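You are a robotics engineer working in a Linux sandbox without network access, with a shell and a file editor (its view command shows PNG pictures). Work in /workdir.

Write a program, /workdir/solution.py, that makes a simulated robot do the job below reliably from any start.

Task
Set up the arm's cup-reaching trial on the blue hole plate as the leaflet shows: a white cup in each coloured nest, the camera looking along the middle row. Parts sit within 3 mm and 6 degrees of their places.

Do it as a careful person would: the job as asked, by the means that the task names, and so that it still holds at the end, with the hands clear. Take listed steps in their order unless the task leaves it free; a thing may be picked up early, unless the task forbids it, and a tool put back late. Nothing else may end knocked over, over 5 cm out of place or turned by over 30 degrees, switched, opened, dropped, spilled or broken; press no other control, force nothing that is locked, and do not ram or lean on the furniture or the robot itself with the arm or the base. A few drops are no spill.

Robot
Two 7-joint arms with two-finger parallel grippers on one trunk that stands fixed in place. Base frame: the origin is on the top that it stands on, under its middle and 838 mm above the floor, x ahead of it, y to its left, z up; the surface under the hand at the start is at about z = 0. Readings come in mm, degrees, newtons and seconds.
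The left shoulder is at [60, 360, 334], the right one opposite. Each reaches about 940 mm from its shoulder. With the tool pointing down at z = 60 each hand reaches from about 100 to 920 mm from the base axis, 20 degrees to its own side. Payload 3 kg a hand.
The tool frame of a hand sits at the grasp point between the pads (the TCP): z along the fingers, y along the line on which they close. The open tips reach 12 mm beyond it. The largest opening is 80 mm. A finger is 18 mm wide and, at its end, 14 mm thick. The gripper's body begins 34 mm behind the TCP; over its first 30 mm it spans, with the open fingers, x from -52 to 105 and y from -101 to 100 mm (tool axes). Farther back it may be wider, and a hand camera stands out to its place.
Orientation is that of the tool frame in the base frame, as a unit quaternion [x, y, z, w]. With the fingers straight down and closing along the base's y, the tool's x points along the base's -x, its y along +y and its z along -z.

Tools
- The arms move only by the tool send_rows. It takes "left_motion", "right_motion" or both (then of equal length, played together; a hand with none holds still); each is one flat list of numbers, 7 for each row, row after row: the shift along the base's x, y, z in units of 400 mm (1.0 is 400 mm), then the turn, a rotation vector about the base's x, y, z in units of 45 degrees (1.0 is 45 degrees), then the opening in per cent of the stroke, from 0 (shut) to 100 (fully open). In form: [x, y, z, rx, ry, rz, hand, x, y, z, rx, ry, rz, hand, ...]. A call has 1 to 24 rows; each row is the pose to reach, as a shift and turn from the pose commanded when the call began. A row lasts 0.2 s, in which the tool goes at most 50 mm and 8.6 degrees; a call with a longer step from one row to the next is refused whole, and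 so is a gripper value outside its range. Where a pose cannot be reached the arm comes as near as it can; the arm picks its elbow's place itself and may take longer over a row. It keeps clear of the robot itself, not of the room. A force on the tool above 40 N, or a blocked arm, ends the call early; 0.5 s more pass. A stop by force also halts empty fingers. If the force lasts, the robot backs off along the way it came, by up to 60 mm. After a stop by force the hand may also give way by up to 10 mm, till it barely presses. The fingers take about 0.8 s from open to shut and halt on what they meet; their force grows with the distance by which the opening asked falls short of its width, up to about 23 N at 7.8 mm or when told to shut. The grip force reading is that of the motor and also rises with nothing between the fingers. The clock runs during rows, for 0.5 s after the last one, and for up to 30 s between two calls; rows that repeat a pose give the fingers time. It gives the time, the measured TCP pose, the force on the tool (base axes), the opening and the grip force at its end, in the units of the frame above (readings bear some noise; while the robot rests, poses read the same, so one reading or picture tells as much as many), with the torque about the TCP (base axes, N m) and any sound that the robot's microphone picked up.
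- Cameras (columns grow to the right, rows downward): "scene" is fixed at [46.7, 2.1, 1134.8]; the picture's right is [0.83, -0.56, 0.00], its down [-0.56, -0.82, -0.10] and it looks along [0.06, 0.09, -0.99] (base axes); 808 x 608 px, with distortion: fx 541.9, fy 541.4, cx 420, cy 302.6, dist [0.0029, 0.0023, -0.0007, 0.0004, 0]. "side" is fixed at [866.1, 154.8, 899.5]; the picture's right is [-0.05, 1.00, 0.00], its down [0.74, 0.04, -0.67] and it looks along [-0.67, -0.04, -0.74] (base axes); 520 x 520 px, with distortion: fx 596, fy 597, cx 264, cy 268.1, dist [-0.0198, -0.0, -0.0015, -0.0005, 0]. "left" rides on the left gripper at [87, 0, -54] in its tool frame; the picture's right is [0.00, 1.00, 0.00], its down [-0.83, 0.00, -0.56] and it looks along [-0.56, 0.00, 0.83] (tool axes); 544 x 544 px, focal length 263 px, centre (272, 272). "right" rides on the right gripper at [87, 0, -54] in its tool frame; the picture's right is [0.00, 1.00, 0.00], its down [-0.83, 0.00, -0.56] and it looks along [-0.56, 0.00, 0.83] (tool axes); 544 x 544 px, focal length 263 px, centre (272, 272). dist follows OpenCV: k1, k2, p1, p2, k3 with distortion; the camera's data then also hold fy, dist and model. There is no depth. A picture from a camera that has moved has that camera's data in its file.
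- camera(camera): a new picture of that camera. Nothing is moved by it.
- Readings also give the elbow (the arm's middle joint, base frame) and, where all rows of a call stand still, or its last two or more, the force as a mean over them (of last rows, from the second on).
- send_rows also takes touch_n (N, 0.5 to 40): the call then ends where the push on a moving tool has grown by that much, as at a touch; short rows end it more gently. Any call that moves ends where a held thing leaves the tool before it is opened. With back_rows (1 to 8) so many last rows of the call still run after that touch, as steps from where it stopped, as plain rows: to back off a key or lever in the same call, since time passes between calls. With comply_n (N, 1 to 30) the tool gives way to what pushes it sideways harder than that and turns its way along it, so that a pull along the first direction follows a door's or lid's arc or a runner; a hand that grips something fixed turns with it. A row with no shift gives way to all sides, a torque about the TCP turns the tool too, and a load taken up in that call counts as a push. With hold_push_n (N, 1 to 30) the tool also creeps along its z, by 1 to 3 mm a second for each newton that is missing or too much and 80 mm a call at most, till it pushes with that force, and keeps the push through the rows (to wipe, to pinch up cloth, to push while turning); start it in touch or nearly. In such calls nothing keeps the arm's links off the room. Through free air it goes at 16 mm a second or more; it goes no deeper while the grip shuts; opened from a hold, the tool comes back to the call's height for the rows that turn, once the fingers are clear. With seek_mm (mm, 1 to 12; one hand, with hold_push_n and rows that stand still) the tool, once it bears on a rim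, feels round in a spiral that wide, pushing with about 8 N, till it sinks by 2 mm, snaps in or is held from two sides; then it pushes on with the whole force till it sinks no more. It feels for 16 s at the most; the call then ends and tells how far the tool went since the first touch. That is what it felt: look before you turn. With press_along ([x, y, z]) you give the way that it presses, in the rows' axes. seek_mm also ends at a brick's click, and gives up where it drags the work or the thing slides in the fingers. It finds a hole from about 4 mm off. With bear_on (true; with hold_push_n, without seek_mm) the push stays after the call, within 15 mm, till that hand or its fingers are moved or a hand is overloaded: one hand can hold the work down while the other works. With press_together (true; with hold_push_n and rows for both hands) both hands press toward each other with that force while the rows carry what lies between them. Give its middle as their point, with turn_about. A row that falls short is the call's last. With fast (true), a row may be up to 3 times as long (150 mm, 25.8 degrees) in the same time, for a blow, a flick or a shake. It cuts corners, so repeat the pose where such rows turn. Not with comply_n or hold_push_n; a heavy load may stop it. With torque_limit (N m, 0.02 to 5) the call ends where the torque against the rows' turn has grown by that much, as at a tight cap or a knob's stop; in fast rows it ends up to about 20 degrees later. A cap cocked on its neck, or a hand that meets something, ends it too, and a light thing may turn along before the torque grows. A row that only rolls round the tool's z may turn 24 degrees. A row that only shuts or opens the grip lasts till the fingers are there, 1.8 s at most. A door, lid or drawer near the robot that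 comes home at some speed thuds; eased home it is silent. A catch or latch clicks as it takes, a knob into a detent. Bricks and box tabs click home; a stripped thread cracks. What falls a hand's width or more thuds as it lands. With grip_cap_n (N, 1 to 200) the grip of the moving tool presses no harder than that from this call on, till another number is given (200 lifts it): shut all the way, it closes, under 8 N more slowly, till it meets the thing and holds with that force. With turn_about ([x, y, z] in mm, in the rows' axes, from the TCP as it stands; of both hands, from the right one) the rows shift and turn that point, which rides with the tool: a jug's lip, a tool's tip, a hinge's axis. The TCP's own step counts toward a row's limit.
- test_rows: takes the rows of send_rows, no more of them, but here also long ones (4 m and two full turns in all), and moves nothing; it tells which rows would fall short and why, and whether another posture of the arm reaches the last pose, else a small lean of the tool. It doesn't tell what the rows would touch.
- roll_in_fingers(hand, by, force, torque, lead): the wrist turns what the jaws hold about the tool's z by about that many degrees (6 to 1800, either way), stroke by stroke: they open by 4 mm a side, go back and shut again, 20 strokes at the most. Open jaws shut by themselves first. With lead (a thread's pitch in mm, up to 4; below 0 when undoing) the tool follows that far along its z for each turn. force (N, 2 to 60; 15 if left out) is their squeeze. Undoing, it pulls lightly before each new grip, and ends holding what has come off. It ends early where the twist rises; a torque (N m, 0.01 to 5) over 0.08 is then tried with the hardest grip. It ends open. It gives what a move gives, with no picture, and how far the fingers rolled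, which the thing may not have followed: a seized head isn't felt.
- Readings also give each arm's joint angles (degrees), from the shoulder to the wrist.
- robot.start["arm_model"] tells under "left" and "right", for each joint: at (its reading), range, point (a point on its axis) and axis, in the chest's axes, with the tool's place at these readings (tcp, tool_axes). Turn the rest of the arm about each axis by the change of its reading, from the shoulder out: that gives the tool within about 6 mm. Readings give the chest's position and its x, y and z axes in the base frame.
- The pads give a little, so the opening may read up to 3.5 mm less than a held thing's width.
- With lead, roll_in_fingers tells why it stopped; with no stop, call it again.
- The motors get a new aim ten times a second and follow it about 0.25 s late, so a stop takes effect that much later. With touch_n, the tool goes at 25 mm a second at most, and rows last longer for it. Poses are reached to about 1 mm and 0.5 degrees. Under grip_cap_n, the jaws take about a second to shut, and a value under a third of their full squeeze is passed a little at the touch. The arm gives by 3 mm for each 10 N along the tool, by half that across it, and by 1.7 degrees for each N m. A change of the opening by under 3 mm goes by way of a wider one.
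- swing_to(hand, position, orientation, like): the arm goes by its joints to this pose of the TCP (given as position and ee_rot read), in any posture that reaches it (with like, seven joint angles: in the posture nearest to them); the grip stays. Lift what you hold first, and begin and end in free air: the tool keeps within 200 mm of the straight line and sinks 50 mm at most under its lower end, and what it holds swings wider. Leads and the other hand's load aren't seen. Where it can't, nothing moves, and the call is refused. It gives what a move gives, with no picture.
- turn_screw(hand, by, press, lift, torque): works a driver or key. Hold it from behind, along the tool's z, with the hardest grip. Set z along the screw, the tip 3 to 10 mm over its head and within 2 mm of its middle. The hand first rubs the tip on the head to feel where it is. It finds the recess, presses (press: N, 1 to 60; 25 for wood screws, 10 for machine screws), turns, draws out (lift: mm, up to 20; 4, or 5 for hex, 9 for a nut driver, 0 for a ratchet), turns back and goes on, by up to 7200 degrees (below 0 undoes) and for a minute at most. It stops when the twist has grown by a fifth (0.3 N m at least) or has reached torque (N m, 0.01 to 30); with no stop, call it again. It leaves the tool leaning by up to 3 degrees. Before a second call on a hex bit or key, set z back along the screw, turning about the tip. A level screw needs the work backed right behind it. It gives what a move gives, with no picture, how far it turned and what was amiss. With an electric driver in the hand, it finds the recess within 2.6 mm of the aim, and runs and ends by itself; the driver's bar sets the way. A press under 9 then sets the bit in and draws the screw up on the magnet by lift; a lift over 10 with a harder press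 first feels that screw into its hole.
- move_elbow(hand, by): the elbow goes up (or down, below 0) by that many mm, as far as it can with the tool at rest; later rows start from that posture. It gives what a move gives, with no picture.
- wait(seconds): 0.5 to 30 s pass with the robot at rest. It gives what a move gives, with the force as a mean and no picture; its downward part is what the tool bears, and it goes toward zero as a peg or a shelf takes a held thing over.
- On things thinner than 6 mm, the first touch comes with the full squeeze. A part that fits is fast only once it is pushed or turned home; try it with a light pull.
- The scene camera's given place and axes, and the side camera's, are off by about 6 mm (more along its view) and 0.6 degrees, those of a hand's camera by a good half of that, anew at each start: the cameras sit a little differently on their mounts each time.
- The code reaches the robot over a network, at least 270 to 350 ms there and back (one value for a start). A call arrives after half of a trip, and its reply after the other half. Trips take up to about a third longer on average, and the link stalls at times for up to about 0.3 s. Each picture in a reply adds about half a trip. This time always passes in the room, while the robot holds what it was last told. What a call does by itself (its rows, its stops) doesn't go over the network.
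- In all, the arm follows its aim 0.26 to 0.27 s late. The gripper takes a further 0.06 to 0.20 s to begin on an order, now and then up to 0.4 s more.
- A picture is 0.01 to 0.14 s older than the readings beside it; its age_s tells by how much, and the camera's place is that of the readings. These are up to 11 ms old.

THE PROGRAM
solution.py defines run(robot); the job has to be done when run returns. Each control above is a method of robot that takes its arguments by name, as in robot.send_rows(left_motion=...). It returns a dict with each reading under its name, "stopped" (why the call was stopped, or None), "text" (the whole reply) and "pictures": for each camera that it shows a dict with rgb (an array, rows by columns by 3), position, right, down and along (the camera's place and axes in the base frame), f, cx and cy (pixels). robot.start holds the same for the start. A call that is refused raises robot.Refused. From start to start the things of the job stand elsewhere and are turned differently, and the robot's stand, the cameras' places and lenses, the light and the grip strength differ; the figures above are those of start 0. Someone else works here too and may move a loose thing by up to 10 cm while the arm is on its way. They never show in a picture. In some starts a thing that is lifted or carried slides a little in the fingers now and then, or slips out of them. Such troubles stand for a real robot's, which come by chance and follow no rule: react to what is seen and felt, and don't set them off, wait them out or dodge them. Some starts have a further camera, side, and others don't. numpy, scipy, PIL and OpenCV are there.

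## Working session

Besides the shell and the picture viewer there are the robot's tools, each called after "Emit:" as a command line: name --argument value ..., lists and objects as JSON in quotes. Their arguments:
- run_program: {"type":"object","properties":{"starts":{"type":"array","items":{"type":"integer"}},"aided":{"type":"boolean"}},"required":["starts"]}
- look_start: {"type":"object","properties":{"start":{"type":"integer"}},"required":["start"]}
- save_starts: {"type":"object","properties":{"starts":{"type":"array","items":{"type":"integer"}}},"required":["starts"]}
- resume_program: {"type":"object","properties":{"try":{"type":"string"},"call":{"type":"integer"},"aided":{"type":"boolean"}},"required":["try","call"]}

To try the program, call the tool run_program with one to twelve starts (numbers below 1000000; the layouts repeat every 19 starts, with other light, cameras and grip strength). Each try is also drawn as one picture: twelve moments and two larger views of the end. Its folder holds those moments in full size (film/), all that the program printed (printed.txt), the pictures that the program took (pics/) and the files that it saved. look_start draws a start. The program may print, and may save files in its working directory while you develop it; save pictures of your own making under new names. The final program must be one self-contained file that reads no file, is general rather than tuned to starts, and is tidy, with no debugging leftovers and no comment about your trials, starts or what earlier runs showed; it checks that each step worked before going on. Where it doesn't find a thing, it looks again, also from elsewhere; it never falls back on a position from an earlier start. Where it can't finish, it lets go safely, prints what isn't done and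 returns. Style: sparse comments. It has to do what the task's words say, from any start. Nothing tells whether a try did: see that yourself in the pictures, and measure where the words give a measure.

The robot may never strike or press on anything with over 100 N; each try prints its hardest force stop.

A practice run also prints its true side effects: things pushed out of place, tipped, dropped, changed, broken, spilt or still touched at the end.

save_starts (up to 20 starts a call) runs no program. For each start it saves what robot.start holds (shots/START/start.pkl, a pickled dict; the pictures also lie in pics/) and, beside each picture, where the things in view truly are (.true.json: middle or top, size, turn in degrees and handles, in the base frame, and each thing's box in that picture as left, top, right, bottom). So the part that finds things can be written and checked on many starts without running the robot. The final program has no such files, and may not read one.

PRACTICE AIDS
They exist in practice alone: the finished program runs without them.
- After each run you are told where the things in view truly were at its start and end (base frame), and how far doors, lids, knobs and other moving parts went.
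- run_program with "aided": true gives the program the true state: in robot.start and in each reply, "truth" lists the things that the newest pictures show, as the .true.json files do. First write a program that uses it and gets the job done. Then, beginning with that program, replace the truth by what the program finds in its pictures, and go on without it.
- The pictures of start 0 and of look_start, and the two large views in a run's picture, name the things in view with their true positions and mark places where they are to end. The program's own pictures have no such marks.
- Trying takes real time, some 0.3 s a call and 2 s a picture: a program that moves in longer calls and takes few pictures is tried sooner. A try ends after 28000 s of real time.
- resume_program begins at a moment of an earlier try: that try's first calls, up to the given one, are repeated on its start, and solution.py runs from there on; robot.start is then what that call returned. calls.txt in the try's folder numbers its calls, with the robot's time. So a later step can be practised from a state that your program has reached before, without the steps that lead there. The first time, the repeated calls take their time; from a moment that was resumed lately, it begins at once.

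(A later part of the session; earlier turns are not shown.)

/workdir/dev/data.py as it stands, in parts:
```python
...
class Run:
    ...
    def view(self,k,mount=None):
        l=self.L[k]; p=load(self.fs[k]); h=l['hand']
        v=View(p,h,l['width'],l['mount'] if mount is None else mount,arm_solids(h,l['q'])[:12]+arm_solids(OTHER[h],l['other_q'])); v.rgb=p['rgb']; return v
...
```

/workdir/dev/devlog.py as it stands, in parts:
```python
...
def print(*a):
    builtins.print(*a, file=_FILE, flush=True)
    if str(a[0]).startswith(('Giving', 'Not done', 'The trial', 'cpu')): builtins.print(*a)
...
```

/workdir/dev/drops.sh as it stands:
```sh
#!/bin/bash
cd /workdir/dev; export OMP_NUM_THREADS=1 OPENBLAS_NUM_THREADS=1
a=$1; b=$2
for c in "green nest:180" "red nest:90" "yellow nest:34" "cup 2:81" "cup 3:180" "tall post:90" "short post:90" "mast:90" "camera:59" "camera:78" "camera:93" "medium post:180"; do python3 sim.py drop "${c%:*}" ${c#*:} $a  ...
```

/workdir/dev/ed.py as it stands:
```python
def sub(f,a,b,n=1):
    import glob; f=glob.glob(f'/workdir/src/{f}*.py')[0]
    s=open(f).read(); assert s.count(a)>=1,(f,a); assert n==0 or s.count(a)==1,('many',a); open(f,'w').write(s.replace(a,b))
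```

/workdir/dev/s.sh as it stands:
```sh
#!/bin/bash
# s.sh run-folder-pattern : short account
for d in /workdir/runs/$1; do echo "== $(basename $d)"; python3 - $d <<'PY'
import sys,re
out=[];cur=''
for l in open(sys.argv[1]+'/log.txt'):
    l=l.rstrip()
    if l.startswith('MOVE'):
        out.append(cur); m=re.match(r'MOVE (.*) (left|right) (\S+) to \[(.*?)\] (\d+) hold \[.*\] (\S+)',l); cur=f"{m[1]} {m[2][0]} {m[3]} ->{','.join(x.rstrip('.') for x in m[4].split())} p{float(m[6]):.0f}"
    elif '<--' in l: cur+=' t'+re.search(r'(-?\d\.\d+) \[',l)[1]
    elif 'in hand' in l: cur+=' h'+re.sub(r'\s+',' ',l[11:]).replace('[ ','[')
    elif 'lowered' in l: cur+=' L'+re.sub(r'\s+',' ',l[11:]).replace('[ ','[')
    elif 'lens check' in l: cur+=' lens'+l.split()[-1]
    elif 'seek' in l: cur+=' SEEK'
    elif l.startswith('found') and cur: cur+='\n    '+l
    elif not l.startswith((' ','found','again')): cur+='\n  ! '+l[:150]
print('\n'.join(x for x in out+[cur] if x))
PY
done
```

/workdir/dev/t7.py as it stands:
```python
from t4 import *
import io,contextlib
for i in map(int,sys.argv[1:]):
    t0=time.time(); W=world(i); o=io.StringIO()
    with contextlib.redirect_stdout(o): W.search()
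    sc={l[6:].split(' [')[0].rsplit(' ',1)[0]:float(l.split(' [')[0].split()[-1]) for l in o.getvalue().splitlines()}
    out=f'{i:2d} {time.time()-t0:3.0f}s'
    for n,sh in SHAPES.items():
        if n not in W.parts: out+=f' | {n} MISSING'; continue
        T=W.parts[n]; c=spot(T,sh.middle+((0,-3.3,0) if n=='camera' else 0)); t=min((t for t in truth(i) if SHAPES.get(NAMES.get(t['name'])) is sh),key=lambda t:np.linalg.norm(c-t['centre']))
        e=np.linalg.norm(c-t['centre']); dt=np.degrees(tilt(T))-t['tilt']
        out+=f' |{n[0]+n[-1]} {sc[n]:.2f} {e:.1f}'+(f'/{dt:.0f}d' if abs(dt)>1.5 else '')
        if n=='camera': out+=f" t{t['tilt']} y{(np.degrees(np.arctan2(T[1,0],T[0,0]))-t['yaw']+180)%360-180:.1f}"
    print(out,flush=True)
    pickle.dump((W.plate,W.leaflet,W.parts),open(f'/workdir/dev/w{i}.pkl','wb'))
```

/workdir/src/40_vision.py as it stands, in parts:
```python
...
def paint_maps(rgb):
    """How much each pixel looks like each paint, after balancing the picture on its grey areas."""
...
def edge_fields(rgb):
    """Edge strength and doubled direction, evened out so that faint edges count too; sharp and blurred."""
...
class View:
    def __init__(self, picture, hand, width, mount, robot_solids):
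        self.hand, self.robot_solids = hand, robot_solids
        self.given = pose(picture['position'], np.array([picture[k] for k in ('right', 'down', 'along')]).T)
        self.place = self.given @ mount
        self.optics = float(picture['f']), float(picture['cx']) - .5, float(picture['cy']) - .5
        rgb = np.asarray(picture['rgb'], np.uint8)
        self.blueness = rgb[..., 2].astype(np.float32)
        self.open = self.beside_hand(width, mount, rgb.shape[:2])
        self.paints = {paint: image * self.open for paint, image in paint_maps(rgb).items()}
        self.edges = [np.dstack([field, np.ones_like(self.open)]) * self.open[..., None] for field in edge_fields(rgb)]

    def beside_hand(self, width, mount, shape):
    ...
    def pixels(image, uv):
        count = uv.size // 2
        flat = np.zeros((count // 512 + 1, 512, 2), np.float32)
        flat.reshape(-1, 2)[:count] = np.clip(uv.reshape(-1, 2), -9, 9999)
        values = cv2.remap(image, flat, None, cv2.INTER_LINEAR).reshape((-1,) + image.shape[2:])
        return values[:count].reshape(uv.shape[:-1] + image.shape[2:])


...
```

Emit:
run_program --starts '[0,1,5,6,8,10,11,12]' --aided true

```text
start 0: the program ran to its end; ended at 684 s after 308 calls; force stops 0; side effects: none; picture: runs/016_start0/film.png
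truly, at the start (base frame, mm): short post middle [416.0, 66.0, 22.0], turned -50.0 degrees; red cup nest middle [298.0, 400.0, 15.0], turned 6.0 degrees; white trial cup middle [138.0, 195.0, 25.0], turned 92.0 degrees; medium post middle [176.0, -25.0, 13.0], turned -91.0 degrees; yellow cup nest middle [406.0, -42.0, 14.0], turned -82.0 degrees; white trial cup middle [452.0, 385.0, 25.0], turned 59.0 degrees; tall post middle [21.0, -126.0, 47.0], turned 143.0 degrees; green cup nest middle [100.0, 11.0, 15.0], turned 111.0 degrees; white trial cup middle [437.0, 149.0, 25.0], turned -3.0 degrees; camera mast middle [415.0, -165.0, 69.0], turned -90.0 degrees; white trial camera middle [337.0, 221.0, 39.0], turned -121.0 degrees; leaflet middle [613.0, 21.0, 133.0], turned -83.0 degrees
truly, at the end (base frame, mm): short post middle [255.0, 5.0, 26.0], turned -35.0 degrees; red cup nest middle [255.0, 5.0, 49.0], turned -83.0 degrees; white trial cup middle [255.0, 5.0, 79.0], turned 47.0 degrees; medium post middle [365.0, 60.0, 39.0], turned 176.0 degrees; yellow cup nest middle [365.0, 60.0, 74.0], turned -34.0 degrees; white trial cup middle [365.0, -51.0, 129.0], turned 59.0 degrees; tall post middle [365.0, -50.0, 51.0], turned -157.0 degrees; green cup nest middle [365.0, -50.0, 99.0], turned 141.0 degrees; white trial cup middle [365.0, 59.0, 104.0], turned 42.0 degrees; camera mast middle [310.0, 170.0, 69.0], turned -105.0 degrees; white trial camera middle [310.0, 167.0, 158.0], turned 1.0 degrees
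truly, parts that move: tester lid clamp turns from 0 (shut) to 90 (open) degrees: 90 at the start, 90 to 90 on the way, 90 at the end; tester lid turns from 0 (shut) to 100 (open) degrees: -0 at the start, -0 to -0 on the way, -0 at the end; sprung pin bed slides from 0 (shut) to 1 (open) mm: -0 at the start, -0 to -0 on the way, -0 at the end
The trial is set up.
cpu 163

start 1: the program ran to its end; ended at 756 s after 321 calls; force stops 0; side effects: none; picture: runs/016_start1/film.png
truly, at the start (base frame, mm): short post middle [401.0, -158.0, 22.0], turned 83.0 degrees; red cup nest middle [140.0, 75.0, 15.0], turned -58.0 degrees; white trial cup middle [280.0, 196.0, 25.0], turned -151.0 degrees; medium post middle [262.0, -280.0, 35.0], turned 173.0 degrees; yellow cup nest middle [265.0, 367.0, 15.0], turned -54.0 degrees; white trial cup middle [392.0, 320.0, 25.0], turned -119.0 degrees; tall post middle [507.0, -301.0, 47.0], turned 118.0 degrees; green cup nest middle [105.0, -54.0, 15.0], turned -116.0 degrees; white trial cup middle [478.0, 322.0, 25.0], turned 95.0 degrees; camera mast middle [415.0, -215.0, 69.0], turned -90.0 degrees; white trial camera middle [172.0, 169.0, 39.0], turned -168.0 degrees; leaflet middle [600.0, -18.0, 133.0], turned -85.0 degrees; cell camera head middle [877.0, 431.0, 123.0], turned to 0.0 degrees (shut -90.0, open 90.0); camera lead middle [802.0, 521.0, 19.0]; cell camera lens middle [898.0, 406.0, 132.0], turned to -0.1 degrees (shut -15.0, open 60.0)
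truly, at the end (base frame, mm): short post middle [255.0, -45.0, 26.0], turned 53.0 degrees; red cup nest middle [255.0, -44.0, 49.0], turned -73.0 degrees; white trial cup middle [256.0, -45.0, 79.0], turned -109.0 degrees; medium post middle [365.0, 10.0, 39.0], turned 120.0 degrees; yellow cup nest middle [365.0, 10.0, 74.0], turned -54.0 degrees; white trial cup middle [365.0, -99.0, 129.0], turned 152.0 degrees; tall post middle [365.0, -100.0, 51.0], turned 102.0 degrees; green cup nest middle [365.0, -100.0, 99.0], turned 101.0 degrees; white trial cup middle [365.0, 10.0, 104.0], turned 20.0 degrees; camera mast middle [310.0, 120.0, 69.0], turned -132.0 degrees; white trial camera middle [310.0, 117.0, 158.0], turned 2.0 degrees
truly, parts that move: cell camera head turns from -90 (shut) to 90 (open) degrees: 0 at the start, 0 to 0 on the way, 0 at the end; cell camera lens turns from -15 (shut) to 60 (open) degrees: -0.1 at the start, -0.1 to -0.1 on the way, -0.1 at the end; tester lid clamp turns from 0 (shut) to 90 (open) degrees: 90 at the start, 90 to 90 on the way, 90 at the end; tester lid turns from 0 (shut) to 100 (open) degrees: -0 at the start, -0 to -0 on the way, -0 at the end; sprung pin bed slides from 0 (shut) to 1 (open) mm: -0 at the start, -0 to -0 on the way, -0 at the end
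The trial is set up.
cpu 168

start 5: the program ran to its end; ended at 564 s after 258 calls; force stops 0; side effects: none; picture: runs/016_start5/film.png
truly, at the start (base frame, mm): short post middle [255.0, 10.0, 26.0], turned 10.0 degrees; red cup nest middle [330.0, 171.0, 14.0], turned -96.0 degrees; white trial cup middle [260.0, 323.0, 25.0], turned 41.0 degrees; medium post middle [182.0, 16.0, 35.0], turned -115.0 degrees; yellow cup nest middle [97.0, 101.0, 15.0], turned -55.0 degrees; white trial cup middle [518.0, 320.0, 25.0], turned 73.0 degrees; tall post middle [101.0, 33.0, 47.0], turned -18.0 degrees; green cup nest middle [139.0, -77.0, 15.0], turned 66.0 degrees; white trial cup middle [436.0, 196.0, 25.0], turned -28.0 degrees; camera mast middle [415.0, -215.0, 69.0], turned -90.0 degrees; white trial camera middle [418.0, -113.0, 39.0], turned 42.0 degrees; leaflet middle [594.0, -31.0, 133.0], turned -93.0 degrees; cell camera head middle [877.0, 431.0, 123.0], turned to 0.0 degrees (shut -90.0, open 90.0); cell camera lens middle [898.0, 406.0, 132.0], turned to -0.1 degrees (shut -15.0, open 60.0); camera lead middle [802.0, 521.0, 19.0]; cell camera middle [876.0, 452.0, 87.0], turned -90.0 degrees
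truly, at the end (base frame, mm): short post middle [255.0, -45.0, 26.0], turned -12.0 degrees; red cup nest middle [255.0, -45.0, 49.0], turned 20.0 degrees; white trial cup middle [364.0, 9.0, 104.0], turned -18.0 degrees; medium post middle [365.0, 10.0, 39.0], turned -99.0 degrees; yellow cup nest middle [365.0, 10.0, 74.0], turned -130.0 degrees; white trial cup middle [366.0, -100.0, 129.0], turned 58.0 degrees; tall post middle [365.0, -100.0, 51.0], turned -48.0 degrees; green cup nest middle [365.0, -100.0, 99.0], turned 51.0 degrees; white trial cup middle [255.0, -46.0, 79.0], turned -58.0 degrees; camera mast middle [310.0, 120.0, 69.0], turned -45.0 degrees; white trial camera middle [310.0, 117.0, 158.0], turned 1.0 degrees
truly, parts that move: cell camera head turns from -90 (shut) to 90 (open) degrees: 0 at the start, 0 to 0 on the way, 0 at the end; cell camera lens turns from -15 (shut) to 60 (open) degrees: -0.1 at the start, -0.1 to -0.1 on the way, -0.1 at the end; tester lid clamp turns from 0 (shut) to 90 (open) degrees: 90 at the start, 90 to 90 on the way, 90 at the end; tester lid turns from 0 (shut) to 100 (open) degrees: -0 at the start, -0 to -0 on the way, -0 at the end; sprung pin bed slides from 0 (shut) to 1 (open) mm: -0 at the start, -0 to -0 on the way, -0 at the end
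The trial is set up.
cpu 134

start 6: the program ran to its end; ended at 582 s after 253 calls; force stops 0; side effects: none; picture: runs/016_start6/film.png
truly, at the start (base frame, mm): short post middle [119.0, -136.0, 22.0], turned -47.0 degrees; red cup nest middle [124.0, -17.0, 15.0], turned 160.0 degrees; white trial cup middle [98.0, 185.0, 25.0], turned -5.0 degrees; medium post middle [23.0, -127.0, 35.0], turned -89.0 degrees; yellow cup nest middle [424.0, 10.0, 15.0], turned 104.0 degrees; white trial cup middle [340.0, 335.0, 25.0], turned 1.0 degrees; tall post middle [99.0, 67.0, 47.0], turned -85.0 degrees; green cup nest middle [317.0, 189.0, 15.0], turned -75.0 degrees; white trial cup middle [429.0, 324.0, 25.0], turned -40.0 degrees; camera mast middle [415.0, -215.0, 69.0], turned -90.0 degrees; white trial camera middle [412.0, 235.0, 43.0], turned -90.0 degrees; leaflet middle [624.0, 1.0, 133.0], turned -89.0 degrees; cell camera head middle [877.0, 431.0, 123.0], turned to 0.0 degrees (shut -90.0, open 90.0); camera lead middle [802.0, 521.0, 19.0]; cell camera lens middle [898.0, 405.0, 132.0], turned to -0.1 degrees (shut -15.0, open 60.0)
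truly, at the end (base frame, mm): short post middle [255.0, -45.0, 26.0], turned -47.0 degrees; red cup nest middle [255.0, -45.0, 49.0], turned 131.0 degrees; white trial cup middle [256.0, -43.0, 79.0], turned 100.0 degrees; medium post middle [365.0, 10.0, 39.0], turned -29.0 degrees; yellow cup nest middle [365.0, 10.0, 74.0], turned 77.0 degrees; white trial cup middle [365.0, -101.0, 129.0], turned -29.0 degrees; tall post middle [365.0, -100.0, 51.0], turned -144.0 degrees; green cup nest middle [365.0, -100.0, 99.0], turned -102.0 degrees; white trial cup middle [365.0, 10.0, 104.0], turned 170.0 degrees; camera mast middle [310.0, 120.0, 69.0], turned -75.0 degrees; white trial camera middle [310.0, 117.0, 158.0], turned 0.0 degrees
truly, parts that move: cell camera head turns from -90 (shut) to 90 (open) degrees: 0 at the start, 0 to 0 on the way, 0 at the end; cell camera lens turns from -15 (shut) to 60 (open) degrees: -0.1 at the start, -0.1 to -0.1 on the way, -0.1 at the end; tester lid clamp turns from 0 (shut) to 90 (open) degrees: 90 at the start, 90 to 90 on the way, 90 at the end; tester lid turns from 0 (shut) to 100 (open) degrees: -0 at the start, -0 to -0 on the way, -0 at the end; sprung pin bed slides from 0 (shut) to 1 (open) mm: -0 at the start, -0 to -0 on the way, -0 at the end
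The trial is set up.
cpu 129

start 8: the program ran to its end; ended at 515 s after 241 calls; force stops 0; side effects: none; picture: runs/016_start8/film.png
truly, at the start (base frame, mm): short post middle [347.0, -251.0, 22.0], turned 157.0 degrees; red cup nest middle [347.0, 198.0, 14.0], turned -72.0 degrees; white trial cup middle [476.0, 279.0, 25.0], turned 102.0 degrees; medium post middle [162.0, 18.0, 35.0], turned 26.0 degrees; yellow cup nest middle [512.0, 369.0, 15.0], turned 67.0 degrees; white trial cup middle [430.0, 189.0, 25.0], turned -60.0 degrees; tall post middle [177.0, 78.0, 47.0], turned 6.0 degrees; green cup nest middle [210.0, -90.0, 14.0], turned -111.0 degrees; white trial cup middle [412.0, 364.0, 25.0], turned 116.0 degrees; camera mast middle [415.0, -215.0, 69.0], turned -90.0 degrees; white trial camera middle [453.0, 84.0, 21.0], turned 102.0 degrees; leaflet middle [618.0, -68.0, 133.0], turned -80.0 degrees; cell camera head middle [877.0, 431.0, 123.0], turned to 0.0 degrees (shut -90.0, open 90.0); cell camera lens middle [898.0, 405.0, 132.0], turned to -0.1 degrees (shut -15.0, open 60.0); camera lead middle [802.0, 521.0, 19.0]; cell camera middle [876.0, 451.0, 87.0], turned -90.0 degrees
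truly, at the end (base frame, mm): short post middle [255.0, -45.0, 26.0], turned 158.0 degrees; red cup nest middle [255.0, -45.0, 49.0], turned -162.0 degrees; white trial cup middle [365.0, 9.0, 104.0], turned 72.0 degrees; medium post middle [365.0, 10.0, 39.0], turned 101.0 degrees; yellow cup nest middle [365.0, 9.0, 74.0], turned 52.0 degrees; white trial cup middle [256.0, -47.0, 79.0], turned -120.0 degrees; tall post middle [365.0, -100.0, 51.0], turned 65.0 degrees; green cup nest middle [365.0, -100.0, 99.0], turned -125.0 degrees; white trial cup middle [366.0, -102.0, 129.0], turned 41.0 degrees; camera mast middle [310.0, 120.0, 69.0], turned -75.0 degrees; white trial camera middle [310.0, 116.0, 158.0], turned 0.0 degrees
truly, parts that move: cell camera head turns from -90 (shut) to 90 (open) degrees: 0 at the start, 0 to 0 on the way, 0 at the end; cell camera lens turns from -15 (shut) to 60 (open) degrees: -0.1 at the start, -0.1 to -0.1 on the way, -0.1 at the end; tester lid clamp turns from 0 (shut) to 90 (open) degrees: 90 at the start, 90 to 90 on the way, 90 at the end; tester lid turns from 0 (shut) to 100 (open) degrees: -0 at the start, -0 to -0 on the way, -0 at the end
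The trial is set up.
cpu 110

start 10: the program ran to its end; ended at 656 s after 285 calls; force stops 0; side effects: none; picture: runs/016_start10/film.png
truly, at the start (base frame, mm): short post middle [180.0, -39.0, 13.0], turned 87.0 degrees; red cup nest middle [264.0, 168.0, 14.0], turned -158.0 degrees; white trial cup middle [250.0, 320.0, 25.0], turned -159.0 degrees; medium post middle [235.0, -289.0, 35.0], turned -1.0 degrees; yellow cup nest middle [126.0, 72.0, 15.0], turned -46.0 degrees; white trial cup middle [402.0, 330.0, 25.0], turned 23.0 degrees; tall post middle [447.0, -63.0, 13.0], turned -96.0 degrees; green cup nest middle [141.0, -110.0, 15.0], turned 164.0 degrees; white trial cup middle [374.0, 187.0, 25.0], turned -63.0 degrees; camera mast middle [415.0, -215.0, 69.0], turned -90.0 degrees; white trial camera middle [517.0, 367.0, 39.0], turned 123.0 degrees; leaflet middle [616.0, -64.0, 133.0], turned -81.0 degrees; tester lid clamp middle [121.0, 632.0, -21.0], turned to 90.0 degrees (shut 0.0, open 90.0)
truly, at the end (base frame, mm): short post middle [255.0, -45.0, 26.0], turned 157.0 degrees; red cup nest middle [256.0, -45.0, 49.0], turned -55.0 degrees; white trial cup middle [366.0, -101.0, 129.0], turned -98.0 degrees; medium post middle [365.0, 10.0, 39.0], turned 29.0 degrees; yellow cup nest middle [365.0, 10.0, 74.0], turned -121.0 degrees; white trial cup middle [365.0, 9.0, 104.0], turned 9.0 degrees; tall post middle [365.0, -100.0, 51.0], turned 41.0 degrees; green cup nest middle [365.0, -100.0, 99.0], turned -91.0 degrees; white trial cup middle [255.0, -46.0, 79.0], turned -124.0 degrees; camera mast middle [310.0, 120.0, 69.0], turned -105.0 degrees; white trial camera middle [311.0, 116.0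, 158.0], turned 1.0 degrees
truly, parts that move: tester lid clamp turns from 0 (shut) to 90 (open) degrees: 90 at the start, 90 to 90 on the way, 90 at the end; cell camera head turns from -90 (shut) to 90 (open) degrees: 0 at the start, 0 to 0 on the way, 0 at the end; tester lid turns from 0 (shut) to 100 (open) degrees: -0 at the start, -0 to -0 on the way, -0 at the end; sprung pin bed slides from 0 (shut) to 1 (open) mm: -0 at the start, -0 to -0 on the way, -0 at the end
The trial is set up.
cpu 151

start 11: the program ran to its end; ended at 589 s after 255 calls; force stops 0; side effects: none; picture: runs/016_start11/film.png
truly, at the start (base frame, mm): short post middle [448.0, -105.0, 22.0], turned 76.0 degrees; red cup nest middle [427.0, 127.0, 15.0], turned -61.0 degrees; white trial cup middle [243.0, 306.0, 25.0], turned -5.0 degrees; medium post middle [277.0, -285.0, 35.0], turned 46.0 degrees; yellow cup nest middle [339.0, 177.0, 14.0], turned 73.0 degrees; white trial cup middle [348.0, 285.0, 25.0], turned -36.0 degrees; tall post middle [176.0, -72.0, 47.0], turned -14.0 degrees; green cup nest middle [108.0, 79.0, 15.0], turned 90.0 degrees; white trial cup middle [475.0, 331.0, 25.0], turned -113.0 degrees; camera mast middle [415.0, -215.0, 69.0], turned -90.0 degrees; white trial camera middle [179.0, 128.0, 21.0], turned -86.0 degrees; leaflet middle [605.0, -8.0, 133.0], turned -86.0 degrees
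truly, at the end (base frame, mm): short post middle [255.0, -45.0, 26.0], turned 121.0 degrees; red cup nest middle [254.0, -45.0, 49.0], turned -90.0 degrees; white trial cup middle [366.0, 9.0, 104.0], turned -50.0 degrees; medium post middle [365.0, 10.0, 39.0], turned 75.0 degrees; yellow cup nest middle [365.0, 10.0, 74.0], turned 168.0 degrees; white trial cup middle [255.0, -44.0, 79.0], turned -50.0 degrees; tall post middle [365.0, -100.0, 51.0], turned 46.0 degrees; green cup nest middle [365.0, -100.0, 99.0], turned 0.0 degrees; white trial cup middle [365.0, -101.0, 129.0], turned 175.0 degrees; camera mast middle [310.0, 120.0, 69.0], turned -75.0 degrees; white trial camera middle [310.0, 117.0, 158.0], turned -1.0 degrees
truly, parts that move: tester lid clamp turns from 0 (shut) to 90 (open) degrees: 90 at the start, 90 to 90 on the way, 90 at the end; tester lid turns from 0 (shut) to 100 (open) degrees: -0 at the start, -0 to -0 on the way, -0 at the end; sprung pin bed slides from 0 (shut) to 1 (open) mm: -0 at the start, -0 to -0 on the way, -0 at the end; cell camera head turns from -90 (shut) to 90 (open) degrees: 0 at the start, 0 to 0 on the way, 0 at the end; cell camera lens turns from -15 (shut) to 60 (open) degrees: -0.1 at the start, -0.1 to -0.1 on the way, -0.1 at the end
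The trial is set up.
cpu 136

start 12: the program did not end by itself; ended at 181 s after 74 calls; force stops 0; side effects: none; picture: runs/016_start12/film.png
truly, at the start (base frame, mm): short post middle [223.0, -250.0, 22.0], turned -136.0 degrees; red cup nest middle [199.0, -17.0, 15.0], turned -158.0 degrees; white trial cup middle [383.0, 347.0, 25.0], turned 108.0 degrees; medium post middle [70.0, 48.0, 35.0], turned 31.0 degrees; yellow cup nest middle [95.0, 196.0, 15.0], turned -68.0 degrees; white trial cup middle [152.0, 78.0, 25.0], turned 133.0 degrees; tall post middle [439.0, -123.0, 47.0], turned -87.0 degrees; green cup nest middle [266.0, 167.0, 14.0], turned 26.0 degrees; white trial cup middle [504.0, 272.0, 25.0], turned 139.0 degrees; camera mast middle [415.0, -215.0, 69.0], turned -90.0 degrees; white trial camera middle [277.0, 314.0, 39.0], turned -5.0 degrees; leaflet middle [597.0, -30.0, 133.0], turned -85.0 degrees; camera lead middle [802.0, 521.0, 19.0]; cell camera head middle [877.0, 431.0, 123.0], turned to 0.0 degrees (shut -90.0, open 90.0); cell camera lens middle [898.0, 406.0, 132.0], turned to -0.1 degrees (shut -15.0, open 60.0); cell camera middle [876.0, 452.0, 87.0], turned -90.0 degrees
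truly, at the end (base frame, mm): short post middle [255.0, -45.0, 26.0], turned -121.0 degrees; red cup nest middle [199.0, -17.0, 15.0], turned -158.0 degrees; white trial cup middle [383.0, 347.0, 25.0], turned 108.0 degrees; medium post middle [365.0, 10.0, 39.0], turned -29.0 degrees; yellow cup nest middle [95.0, 196.0, 15.0], turned -68.0 degrees; white trial cup middle [152.0, 78.0, 25.0], turned 133.0 degrees; tall post middle [365.0, -100.0, 51.0], turned -42.0 degrees; green cup nest middle [266.0, 167.0, 14.0], turned 26.0 degrees; white trial cup middle [504.0, 272.0, 25.0], turned 139.0 degrees; camera mast middle [415.0, -215.0, 69.0], turned -90.0 degrees; white trial camera middle [277.0, 314.0, 39.0], turned -5.0 degrees; leaflet middle [597.0, -30.0, 133.0], turned -85.0 degrees
truly, parts that move: cell camera head turns from -90 (shut) to 90 (open) degrees: 0 at the start, 0 to 0 on the way, 0 at the end; cell camera lens turns from -15 (shut) to 60 (open) degrees: -0.1 at the start, -0.1 to -0.1 on the way, -0.1 at the end; tester lid clamp turns from 0 (shut) to 90 (open) degrees: 90 at the start, 90 to 90 on the way, 90 at the end
```

```bash
cd /workdir/dev; cat ../runs/016_start12/printed.txt | tail -20; tail -8 ../runs/016_start12/log.txt | cut -c1-200; tail -3 ../runs/016_start12/calls.txt | cut -c1-200; ls ../runs/016_start12; ./s.sh '016_start[01]'; cat /tmp/drops.txt; free -m
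```

```text
  174s left rows touch at [255.7 -44.3  57.3] off [-0.2 -0.   0.1] 0.3 w 24.8 F [0.5, -0.5, -0.5] 
  177s left rows hold_ press at [255.2 -44.6  38.8] off [ -0.7  -0.3 -18.4] 0.4 w 24.8 F [-3.9, 0.5, 7.5] 
   lowered [-0.1 -1.1 -0.5]
  178s left rows grip_ at [255.2 -44.6  38.7] off [ 0.   0.  -0.1] 0.1 w 40.1 F [-0.3, -0.1, -0.2] 
  180s left rows  at [256.5 -44.8 104.8] off [ 1.   0.6 -3.9] 0.0 w 40.1 F [0.1, -0.2, 1.3] 
   picture 17 [310.43  10.38   0.  ] [-0.6 -0.1  0.9]
   track red nest 0.61 [-0.3  0.5  0. ] 
   track short post 0.65 [0.1 0.1 0. ] <--
72 178.3 s send_rows
73 180.3 s send_rows
74 180.7 s camera
calls.txt
film
film.png
log.txt
pics
printed.txt
solution.py
== 016_start0
tall post l 3.2 ->365,-50,4 p10 t0.63 h0.5 [-0.1 0. 0.8] [-0. -0.3 -0. ] L[0.6 -0.2 -0.5] t0.54
medium post l 2.3 ->230,75,31 p90 t0.59
  ! the left arm was stopped on its way
    found medium post 0.45 [284.1 -26.8  31.3] 90.0
medium post l 7.1 ->365,60,4 p30 t0.47
  ! the medium post did not come up
    found medium post 0.41 [278.4  24.9  31.5] 90.0
medium post r 7.2 ->365,60,4 p40 t0.58 h0.51 [-1. -0. 0.3] [-0. 0.1 -0. ] L[-0.1 0.2 0.7] t0.27
short post r 1.6 ->255,5,4 p10 t0.57 h0.59 [-0.1 0. 0.1] [0. -0.1 -0. ] L[-0.2 0.6 -0.3] t0.56
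mast r 1.0 ->310,170,4 p0 t0.73 h0.33 [-1.1 0. -0. ] [-0. -0.2 -0. ] L[-0.1 1.1 0. ] t0.49
red nest r 2.5 ->255,5,34 p10 t0.55 h0.61 [-0.1 0. 0.6] [0. 0.6 0. ] L[-0.4 0.2 -0.7] t0.62
yellow nest r 3.0 ->365,60,59 p10 t0.56 h0.46 [-0.6 -0. 0.9] [0. -1.1 0. ] L[-0. 0.9 -0.1] t0.64
green nest r 3.0 ->365,-50,84 p40 t0.52 h0.51 [-0.9 0. 0.8] [-0. 0.7 -0. ] L[0. -0.3 -1. ] t0.6
camera r 2.7 ->310,170,119 p30 t0.57 h0.49 [0.2 0. 0.3] [-1.3 0.1 2.2] L[0.5 0.8 0.3] t0.55 t0.4 lens-26.98]
camera r 1.0 ->310,170,119 p0 t0.56 h0.39 [-0.2 -0. -0.3] [0. 0.1 1.9] L[0.5 0.3 0.3] t0.49 t0.38 lens2.5]
cup 2 r 1.0 ->255,5,54 p10 t0.38 h0.36 [-0.6 0. 0.3] [0. 0.6 0. ] L[0.9 0.8 0. ] t0.64
cup 1 r 1.1 ->365,60,79 p10 t0.58 h0.41 [-0.7 0. -0.1] [-0. -0.6 -0. ] L[0.1 -0.7 -0.1] t0.55
cup 3 l 1.8 ->365,-50,104 p10 t0.59 h0.29 [-1.4 -0. 0.1] [0. -0.7 -0. ] L[0.9 -0.4 -0.4] t0.66
  ! The trial is set up.
  ! cpu 163
== 016_start1
short post l 1.5 ->205,-215,4 p10 t0.55 h0.4 [-0.6 0. 1.1] [-0. 0. -0.] L[-0.2 -1.3 -1. ] t0.47
tall post l 1.2 ->365,-100,4 p10 t0.54 h0.48 [-1.3 0. 0.1] [-0. -0.5 -0. ] L[0.2 -0.1 0.2] t0.57
medium post l 1.1 ->365,10,4 p10 t0.49 h0.07 [-0.3 -0. -0.1] [0. -0.1 -0. ] SEEK L[-2.7 -3.4 23.4] h0.31 [-3.6 -0. 16.2] [-0. -0.6 -0. ] SEEK L[3.3 -0.8 5.7] t0.36
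short post l 2.3 ->255,-45,4 p0 t0.51 h0.43 [-1. -0. 0.2] [0. 0.4 0. ] L[0.5 -0.8 -0.2] t0.57
mast l 1.3 ->309,120,4 p0 t0.68
  ! the mast slipped out
    found mast 0.59 [365.3 164.3  30.5] 90.0
mast r 4.7 ->309,120,4 p60 t0.62 h0.46 [-0.3 0. 0.3] [-0. -0.2 -0. ] L[0.5 -0.3 -0.2] t0.65
red nest r 1.7 ->255,-45,34 p10 t0.61 h0.56 [0. 0. 0.6] [-0. 0.7 0. ] L[-0.3 0.3 -0.3] t0.6
yellow nest r 3.0 ->365,10,59 p10 t0.58 h0.61 [-0.1 -0. 0.3] [-0. 0.7 -0. ] L[0.4 0.4 -0.3] t0.6
green nest r 3.0 ->365,-100,84 p20 t0.54
  ! the green nest did not come up
    found green nest 0.59 [ 92.  -49.7  15.1] 35.0
    found cup 1 0.67 [420.  383.4  25. ] 0.0
green nest l 6.6 ->365,-100,84 p70 t0.52 h0.38 [-0.6 0. -0.4] [-0. -0.1 -0. ] L[-0.4 -1.2 0.8] t0.54
camera r 3.1 ->309,120,119 p0 t0.6 h0.4 [-0.2 -0. -0.5] [0. -0.1 2.3] L[1.3 1.2 0.5] t0.51 t0.51 lens1.51]
cup 3 r 1.2 ->255,-45,54 p0 t0.41 h0.51 [-0.3 -0. -0.1] [-0. -0.2 0. ] L[1. 0.1 -0.1] t0.61
cup 2 r 1.6 ->365,10,79 p10 t0.58 h0.37 [-0.7 -0. -0. ] [0. -0.2 -0. ] L[0.1 0.2 -0.3] t0.57
cup 1 l 1.9 ->365,-100,104 p10 t0.6 h0.34 [-2. -0. -0.3] [0. -0.6 0. ] L[-0.1 -0.7 -0.2] t0.6
  ! The trial is set up.
  ! cpu 168
green nest 180 [307. 394.  15.] 0 ok 53s cpu 17 gn:l13.9*90 gn:r4.2 []
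green nest 180 [294. 355.  15.] 1 ok 54s cpu 17 gn:r8.9*90 gn:r4.1 []
green nest 180 [ 195. -108.   15.] 2 ok 59s cpu 15 gn:r31.3*90 gn:r4.4 []
green nest 180 [  24. -152.   15.] 3 STUCK I find no way to grasp the green nest 0s cpu 58  []
green nest 180 [333. -52.  32.] 4 ok 57s cpu 12 gn:r14.4*90 gn:r5.3 []
green nest 180 [112. -48.  15.] 5 ok 84s cpu 52 cc:l2.3*0 gn:r9.2*90 gn:r4.6 []
red nest 90 [307. 394.  26.] 0 ok 28s cpu 15 rn:l4.3 []
red nest 90 [ 310. -300.   26.] 1 ok 30s cpu 18 rn:r5.1 []
red nest 90 [ 195. -108.   26.] 2 ok 28s cpu 30 rn:l7.0 []
red nest 90 [  24. -152.   26.] 3 ok 81s cpu 85 yn:l5.9*90 rn:l4.2*90 rn:r7.0 []
red nest 90 [467.  44.  26.] 4 ok 49s cpu 17 rn:l5.1*90 rn:r5.6 []
red nest 90 [112. -48.  26.] 5 ok 48s cpu 7 rn:r10.5*90 rn:r5.1 []
yellow nest 34 [307. 394.  15.] 0 ok 26s cpu 6 yn:r2.9 []
yellow nest 34 [294. 355.  15.] 1 ok 29s cpu 8 yn:r4.7 []
yellow nest 34 [ 195. -108.   15.] 2 ok 26s cpu 6 yn:l4.1 []
yellow nest 34 [  24. -152.   15.] 3 ok 32s cpu 12 yn:l4.6 []
yellow nest 34 [333. -52.  33.] 4 ok 21s cpu 14 yn:r4.4 []
yellow nest 34 [263. 372.  15.] 5 ok 48s cpu 19 c3:r2.2*0 yn:l3.0 []
cup 2 81 [415. 378.  22.] 0 ok 25s cpu 6 c3:r1.8 []
cup 2 81 [294. 355.  22.] 1 ok 26s cpu 10 c3:r2.0 []
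cup 2 81 [ 195. -108.   23.] 2 STUCK I find no way to grasp the cup 2 0s cpu 122  []
cup 2 81 [  24. -152.   22.] 3 ok 31s cpu 27 c2:l9.2 ['no clear way for the left arm', 'no clear way for the left arm', 'no clear way for the left arm']
cup 2 81 [333. -52.  41.] 4 STUCK I find no way to grasp the cup 2 0s cpu 108  []
cup 2 81 [112. -48.  22.] 5 ok 49s cpu 12 c2:r5.1*81 c3:r1.9 []
cup 3 180 [415. 378.  25.] 0 STUCK I find no way to grasp the cup 3 0s cpu 265  []
cup 3 180 [294. 355.  25.] 1 STUCK I find no way to grasp the cup 3 0s cpu 210  []
               total        used        free      shared  buff/cache   available
Mem:            3991         407        3551          13         253        3584
Swap:              0           0           0
```

```bash
cd /workdir/dev; grep -n -A14 "^MOVE medium post" ../runs/016_start0/log.txt | cut -c1-210 | head -60
```

```text
59:MOVE medium post left 2.3 to [230.  75.  31.] 2 hold [-7. -0. 31.] 90.0 open 40
60-  109s left swing  at [179.5 -25.3  90.2] off [-0.3 -0.1 -0.4] 0.3 w 40.7 F [0.0, -0.3, -0.5] 
61-  110s left rows  at [179.9 -25.3  90.1] off [ 0.1 -0.1 -0.5] 0.3 w 40.7 F [0.5, 0.0, -0.5] 
62-   picture 12 [309.74  59.81   0.  ] [1.5 1.  4.5]
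63-   track medium post 0.59 [ 0.1 -0.1  0. ] <--
64-  114s left rows touch at [179.8 -26.   21.9] off [ 0.9 -0.8  1.3] 0.2 w 40.7 F [0.6, -0.1, 0.2] 
65-  116s left rows grip_ at [179.8 -25.5  21.9] off [ 0.9 -0.3  1.3] 0.2 w 24.9 F [0.1, -0.4, 0.4] 
66-  118s left rows  at [178.7 -24.7  81.8] off [-0.2  0.5  1.2] 0.2 w 24.9 F [-0.2, 0.2, -1.2] 
67-  121s left swing  at [227.9  25.   90.3] off [-32.8 -49.7  -9. ] 89.5 w 0.0 F [-0.2, -0.5, 0.5] stopped (left hand): the held thing left the tool; the comma
68-the left arm was stopped on its way
69-  122s left rows grip_ at [228.2  24.9  90.5] off [ 0.3 -0.1  0.2] 0.1 w 39.9 F [0.3, 1.0, -0.5] 
70-  124s left rows  at [228.6  23.  208.4] off [ 0.4 -1.9 -2.1] 0.0 w 39.9 F [0.6, -0.5, -0.1] 
71-  128s left swing  at [354.7  90.3 302.3] off [-0.3  0.3  0.3] 0.1 w 39.9 F [0.0, -0.2, 0.6] 
72-  129s left rows  at [354.6  90.3 302.1] off [-0.4  0.3  0.1] 0.2 w 79.9 F [-0.2, -0.2, 0.3] 
73-   picture 13 [309.74  59.8    0.  ] [1.5 1.  4.5]
--
102:MOVE medium post left 7.1 to [365.  60.   4.] 24 hold [-3.  0. 58.] 30.0 open 40
103-  175s right swing  at [ 394.8 -494.3  552.5] off [ 0.6  0.7 -0.1] 0.4 w 80.0 F [0.6, -0.1, -0.6] 
104-  182s left swing  at [322.7 123.8 218.8] off [-0.3  0.3  0.1] 0.3 w 79.9 F [-0.7, 0.3, 1.0] 
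105-  184s left swing  at [218.5 -79.1  69.2] off [ 0.3 -0.4 -0.3] 0.3 w 79.9 F [0.2, 0.2, 0.4] 
106-  185s left rows  at [218.7 -78.8  69.3] off [ 0.5 -0.1 -0.2] 0.1 w 40.0 F [0.3, -0.6, -0.1] 
107-   picture 22 [309.72  59.82   0.  ] [1.5 1.1 4.5]
108-   track short post 0.61 [0.1 0.3 0. ] 
109-   track cup 1 0.45 [0.3 0.1 0. ] 
110-   track camera 0.45 [-0.1 -0.5  0. ] 
111-   track tall post 0.55 [ 0.5 -0.1  0. ] 
112-   track medium post 0.47 [ 0.2 -0.1  0. ] <--
113-  190s left rows touch at [267.4 -40.7  34.5] off [ 1.5  0.3 -0.2] 0.3 w 40.0 F [0.2, 0.4, 0.1] 
114-  191s left rows grip_ at [267.1 -41.1  34.5] off [ 1.2 -0.1 -0.2] 0.1 w 25.6 F [0.8, 0.9, -0.3] 
115-  193s left rows  at [266.3 -40.4  94.6] off [ 0.4  0.6 -0.1] 0.1 w 0.2 F [0.4, 0.8, -0.3] 
116-the medium post did not come up
--
150:MOVE medium post right 7.2 to [365.  60.   4.] 24 hold [-4.  0. 57.] 40.0 open 40
151-  251s right swing  at [205.   45.5  80.1] off [ 0.2 -0.1 -0.3] 0.2 w 80.0 F [0.4, -0.2, 0.4] 
152-  253s right rows  at [205.1  45.4  80.2] off [ 0.3 -0.2 -0.2] 0.1 w 39.7 F [-0.3, 0.0, 1.2] 
153-   picture 32 [309.81  59.84   0.  ] [ 2.4 -0.5  4.8]
154-   track short post 0.57 [ 0.5 -0.1  0. ] 
155-   track cup 1 0.57 [ 0.7 -0.3  0. ] 
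156-   track medium post 0.58 [0.5 0.5 0. ] <--
157-  257s right rows touch at [257.7  31.2  36.4] off [ 0.4 -0.1  0.6] 0.2 w 39.7 F [-0.5, 0.4, 0.4] 
158-  259s right rows grip_ at [257.6  31.2  36.6] off [ 0.3 -0.1  0.8] 0.2 w 25.0 F [-0.4, -0.4, 0.4] 
159-  261s right rows  at [257.3  30.9  96.3] off [ 0.  -0.4  0.5] 0.2 w 25.0 F [-0.7, -0.5, -0.4] 
160-  266s right swing  at [369.5  61.  120.4] off [-0.3 -0.3 -0.2] 0.3 w 25.0 F [0.5, -0.4, -0.6] 
161-   picture 33 [309.79  59.85   0.  ] [ 2.5 -0.7  4.8]
162-   in hand 0.51 [-1.  -0.   0.3] [-0.   0.1 -0. ]
163-  270s right rows touch at [371.9  62.2  79.1] off [1.1 0.7 0.9] 0.4 w 25.0 F [-0.7, -0.9, -0.5] 
164-  271s right rows touch at [369.9  61.3  77.8] off [0.2 0.5 0.6] 0.4 w 25.0 F [0.2, 1.1, -1.1] 
```

```bash
cd /workdir/dev; export OMP_NUM_THREADS=1 OPENBLAS_NUM_THREADS=1; pkill -f drops.sh; pkill -f sim.py
python3 - <<'E'
from ed import sub
sub('40','''        self.blueness = rgb[..., 2].astype(np.float32)
        self.open = self.beside_hand(width, mount, rgb.shape[:2])
        self.paints = {paint: image * self.open for paint, image in paint_maps(rgb).items()}
        self.edges = [np.dstack([field, np.ones_like(self.open)]) * self.open[..., None] for field in edge_fields(rgb)]
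''','''        mask = self.beside_hand(width, mount, rgb.shape[:2])
        self.blueness, self.open = rgb[..., 2].copy(), np.uint8(255 * mask)
        self.paints = {paint: np.uint8(255 * image * mask) for paint, image in paint_maps(rgb).items()}
        self.edges = [np.int16(np.dstack([field, mask]) * mask[..., None] * 4096) for field in edge_fields(rgb)]
''')
sub('40','''        return values[:count].reshape(uv.shape[:-1] + image.shape[2:])
''','''        return values[:count].reshape(uv.shape[:-1] + image.shape[2:]) / np.float32(255 if image.dtype == np.uint8 else 4096)
''')
E
python3 - <<'E'
from data import *
R=Run('016_start1'); v=R.view(3); print([np.abs(e).max() for e in v.edges])
E
rm -rf ../runs/016_start12/pics; mv ../runs/016_start12 ../runs/x016_start12
(/usr/bin/env bash -c 'python3 t7.py 0 5' > /tmp/a.txt &) ; python3 u7.py '016*'; sleep 15; cat /tmp/a.txt;  grep -n -A9 "^MOVE cup 1 right" ../runs/016_start11/log.txt | cut -c1-210 | head -60
```

```text
[np.int16(4342), np.int16(5761), np.int16(8376)]
post 25 prior mean [ 0.2 -0.  -0.   0.2] sd [0.7 0.3 0.4 0.3] | fit mean [-0.3 -0.  -0.1  0.3] sd [0.6 0.3 0.5 0.3] score [0.07 0.48] wide-near [0.02 0.03 0.03 0.04 0.17 0.27] t 0.3
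     /016_start1 16 p10 [ 1.7  0.4 27.4] -1 | [ 1.4  0.4 27.4] -1 0.07 [np.float64(0.07), np.float64(0.24)]
     /016_start1 17 p10 [ 2.7 -0.7 22.6] -4 | [ 2.3 -0.7  5.9] -4 0.31 [np.float64(0.04), np.float64(0.31)]
mast 7 prior mean [-0.2  0.3 -0.3 -0.3] sd [0.5 0.5 0.3 0.5] | fit mean [-0.8  0.3 -0.3 -0.2] sd [0.4 0.5 0.5 0.5] score [0.33 0.51] wide-near [-0.02 -0.01  0.01  0.01  0.03  0.04] t 0.4
nest 22 prior mean [-0.1  0.1  0.1 -0.6] sd [0.6 0.5 0.6 1.2] | fit mean [-0.6  0.1 -0.2  0.2] sd [0.7 0.5 0.6 1.4] score [0.38 0.54] wide-near [0.04 0.04 0.04 0.06 0.08 0.14] t 0.2
     /016_start0 45 p10 [0.1 0.7 0.5] -4 | [-0.5  0.7 -0.3] -3 0.46 [np.float64(0.46), np.float64(0.49)]
     /016_start8 22 p40 [ 0.9  0.  -1.1] -3 | [-2.6  0.1  1.3] 5 0.47 [np.float64(0.33), np.float64(0.47)]
cup 21 prior mean [-0.2  0.2 -0.3  0.1] sd [0.6 0.4 0.6 0.2] | fit mean [-0.8  0.2 -0.3  0.3] sd [0.4 0.4 0.5 0.2] score [0.25 0.41] wide-near [0.   0.01 0.01 0.01 0.01 0.02] t 0.3
camera 12 prior mean [ 0.  -0.1  0.1 -0.1] sd [0.5 0.3 0.3 0.5] | fit mean [ 0.  -0.   0.1  0. ] sd [0.7 0.4 0.4 0.4] score [0.19 0.37] wide-near [-0.01 -0.01  0.    0.03  0.05  0.06] t 0.3
 0  31s |tt 0.60 1.3 |mt 0.40 0.5 |st 0.61 0.3 |mt 0.80 0.6 |gt 0.65 1.1 |yt 0.63 0.9/3d |rt 0.69 1.2 |c1 0.56 0.2 |c2 0.56 0.5 |c3 0.56 0.7 |ca 0.60 0.7 t0 y1.0
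299:MOVE cup 1 right 1.7 to [ 365. -100.  104.] 24 hold [ 0.  0. 37.] 10.0 open 66
300-  459s right swing  at [471.8 320.5 105.6] off [-0.3  0.3 -0. ] 0.1 w 66.5 F [-0.2, 0.0, -0.6] 
301-  460s right rows  at [471.8 320.4 105.8] off [-0.3  0.2  0.2] 0.1 w 66.5 F [-0.2, 0.4, -0.3] 
302-   picture 44 [310.11  10.22   0.  ] [-0.9 -0.6  0.9]
303-   track cup 1 0.51 [-0.1 -1.1  0. ] <--
304-  464s right rows touch at [473.2 326.7  64.2] off [-2.  -4.1 27.5] 0.0 w 66.4 F [-0.7, 0.1, 0.5] stopped in row 3 (right hand): the force on the tool changed
305-  466s right rows  at [472.8 319.1 104.1] off [ 0.8  0.  -1.5] 0.1 w 66.3 F [0.5, 0.2, -0.3] 
306-the hand met something on its way to the cup 1
307-  468s right rows  at [473.4 319.6 209.1] off [0.6 0.5 0. ] 0.0 w 66.3 F [-0.4, 0.0, 0.1] 
308-  472s right swing  at [ 355.  -135.6  301.6] off [ 0.  -0.6 -0.4] 0.3 w 66.3 F [0.6, 0.7, -0.6] 
```

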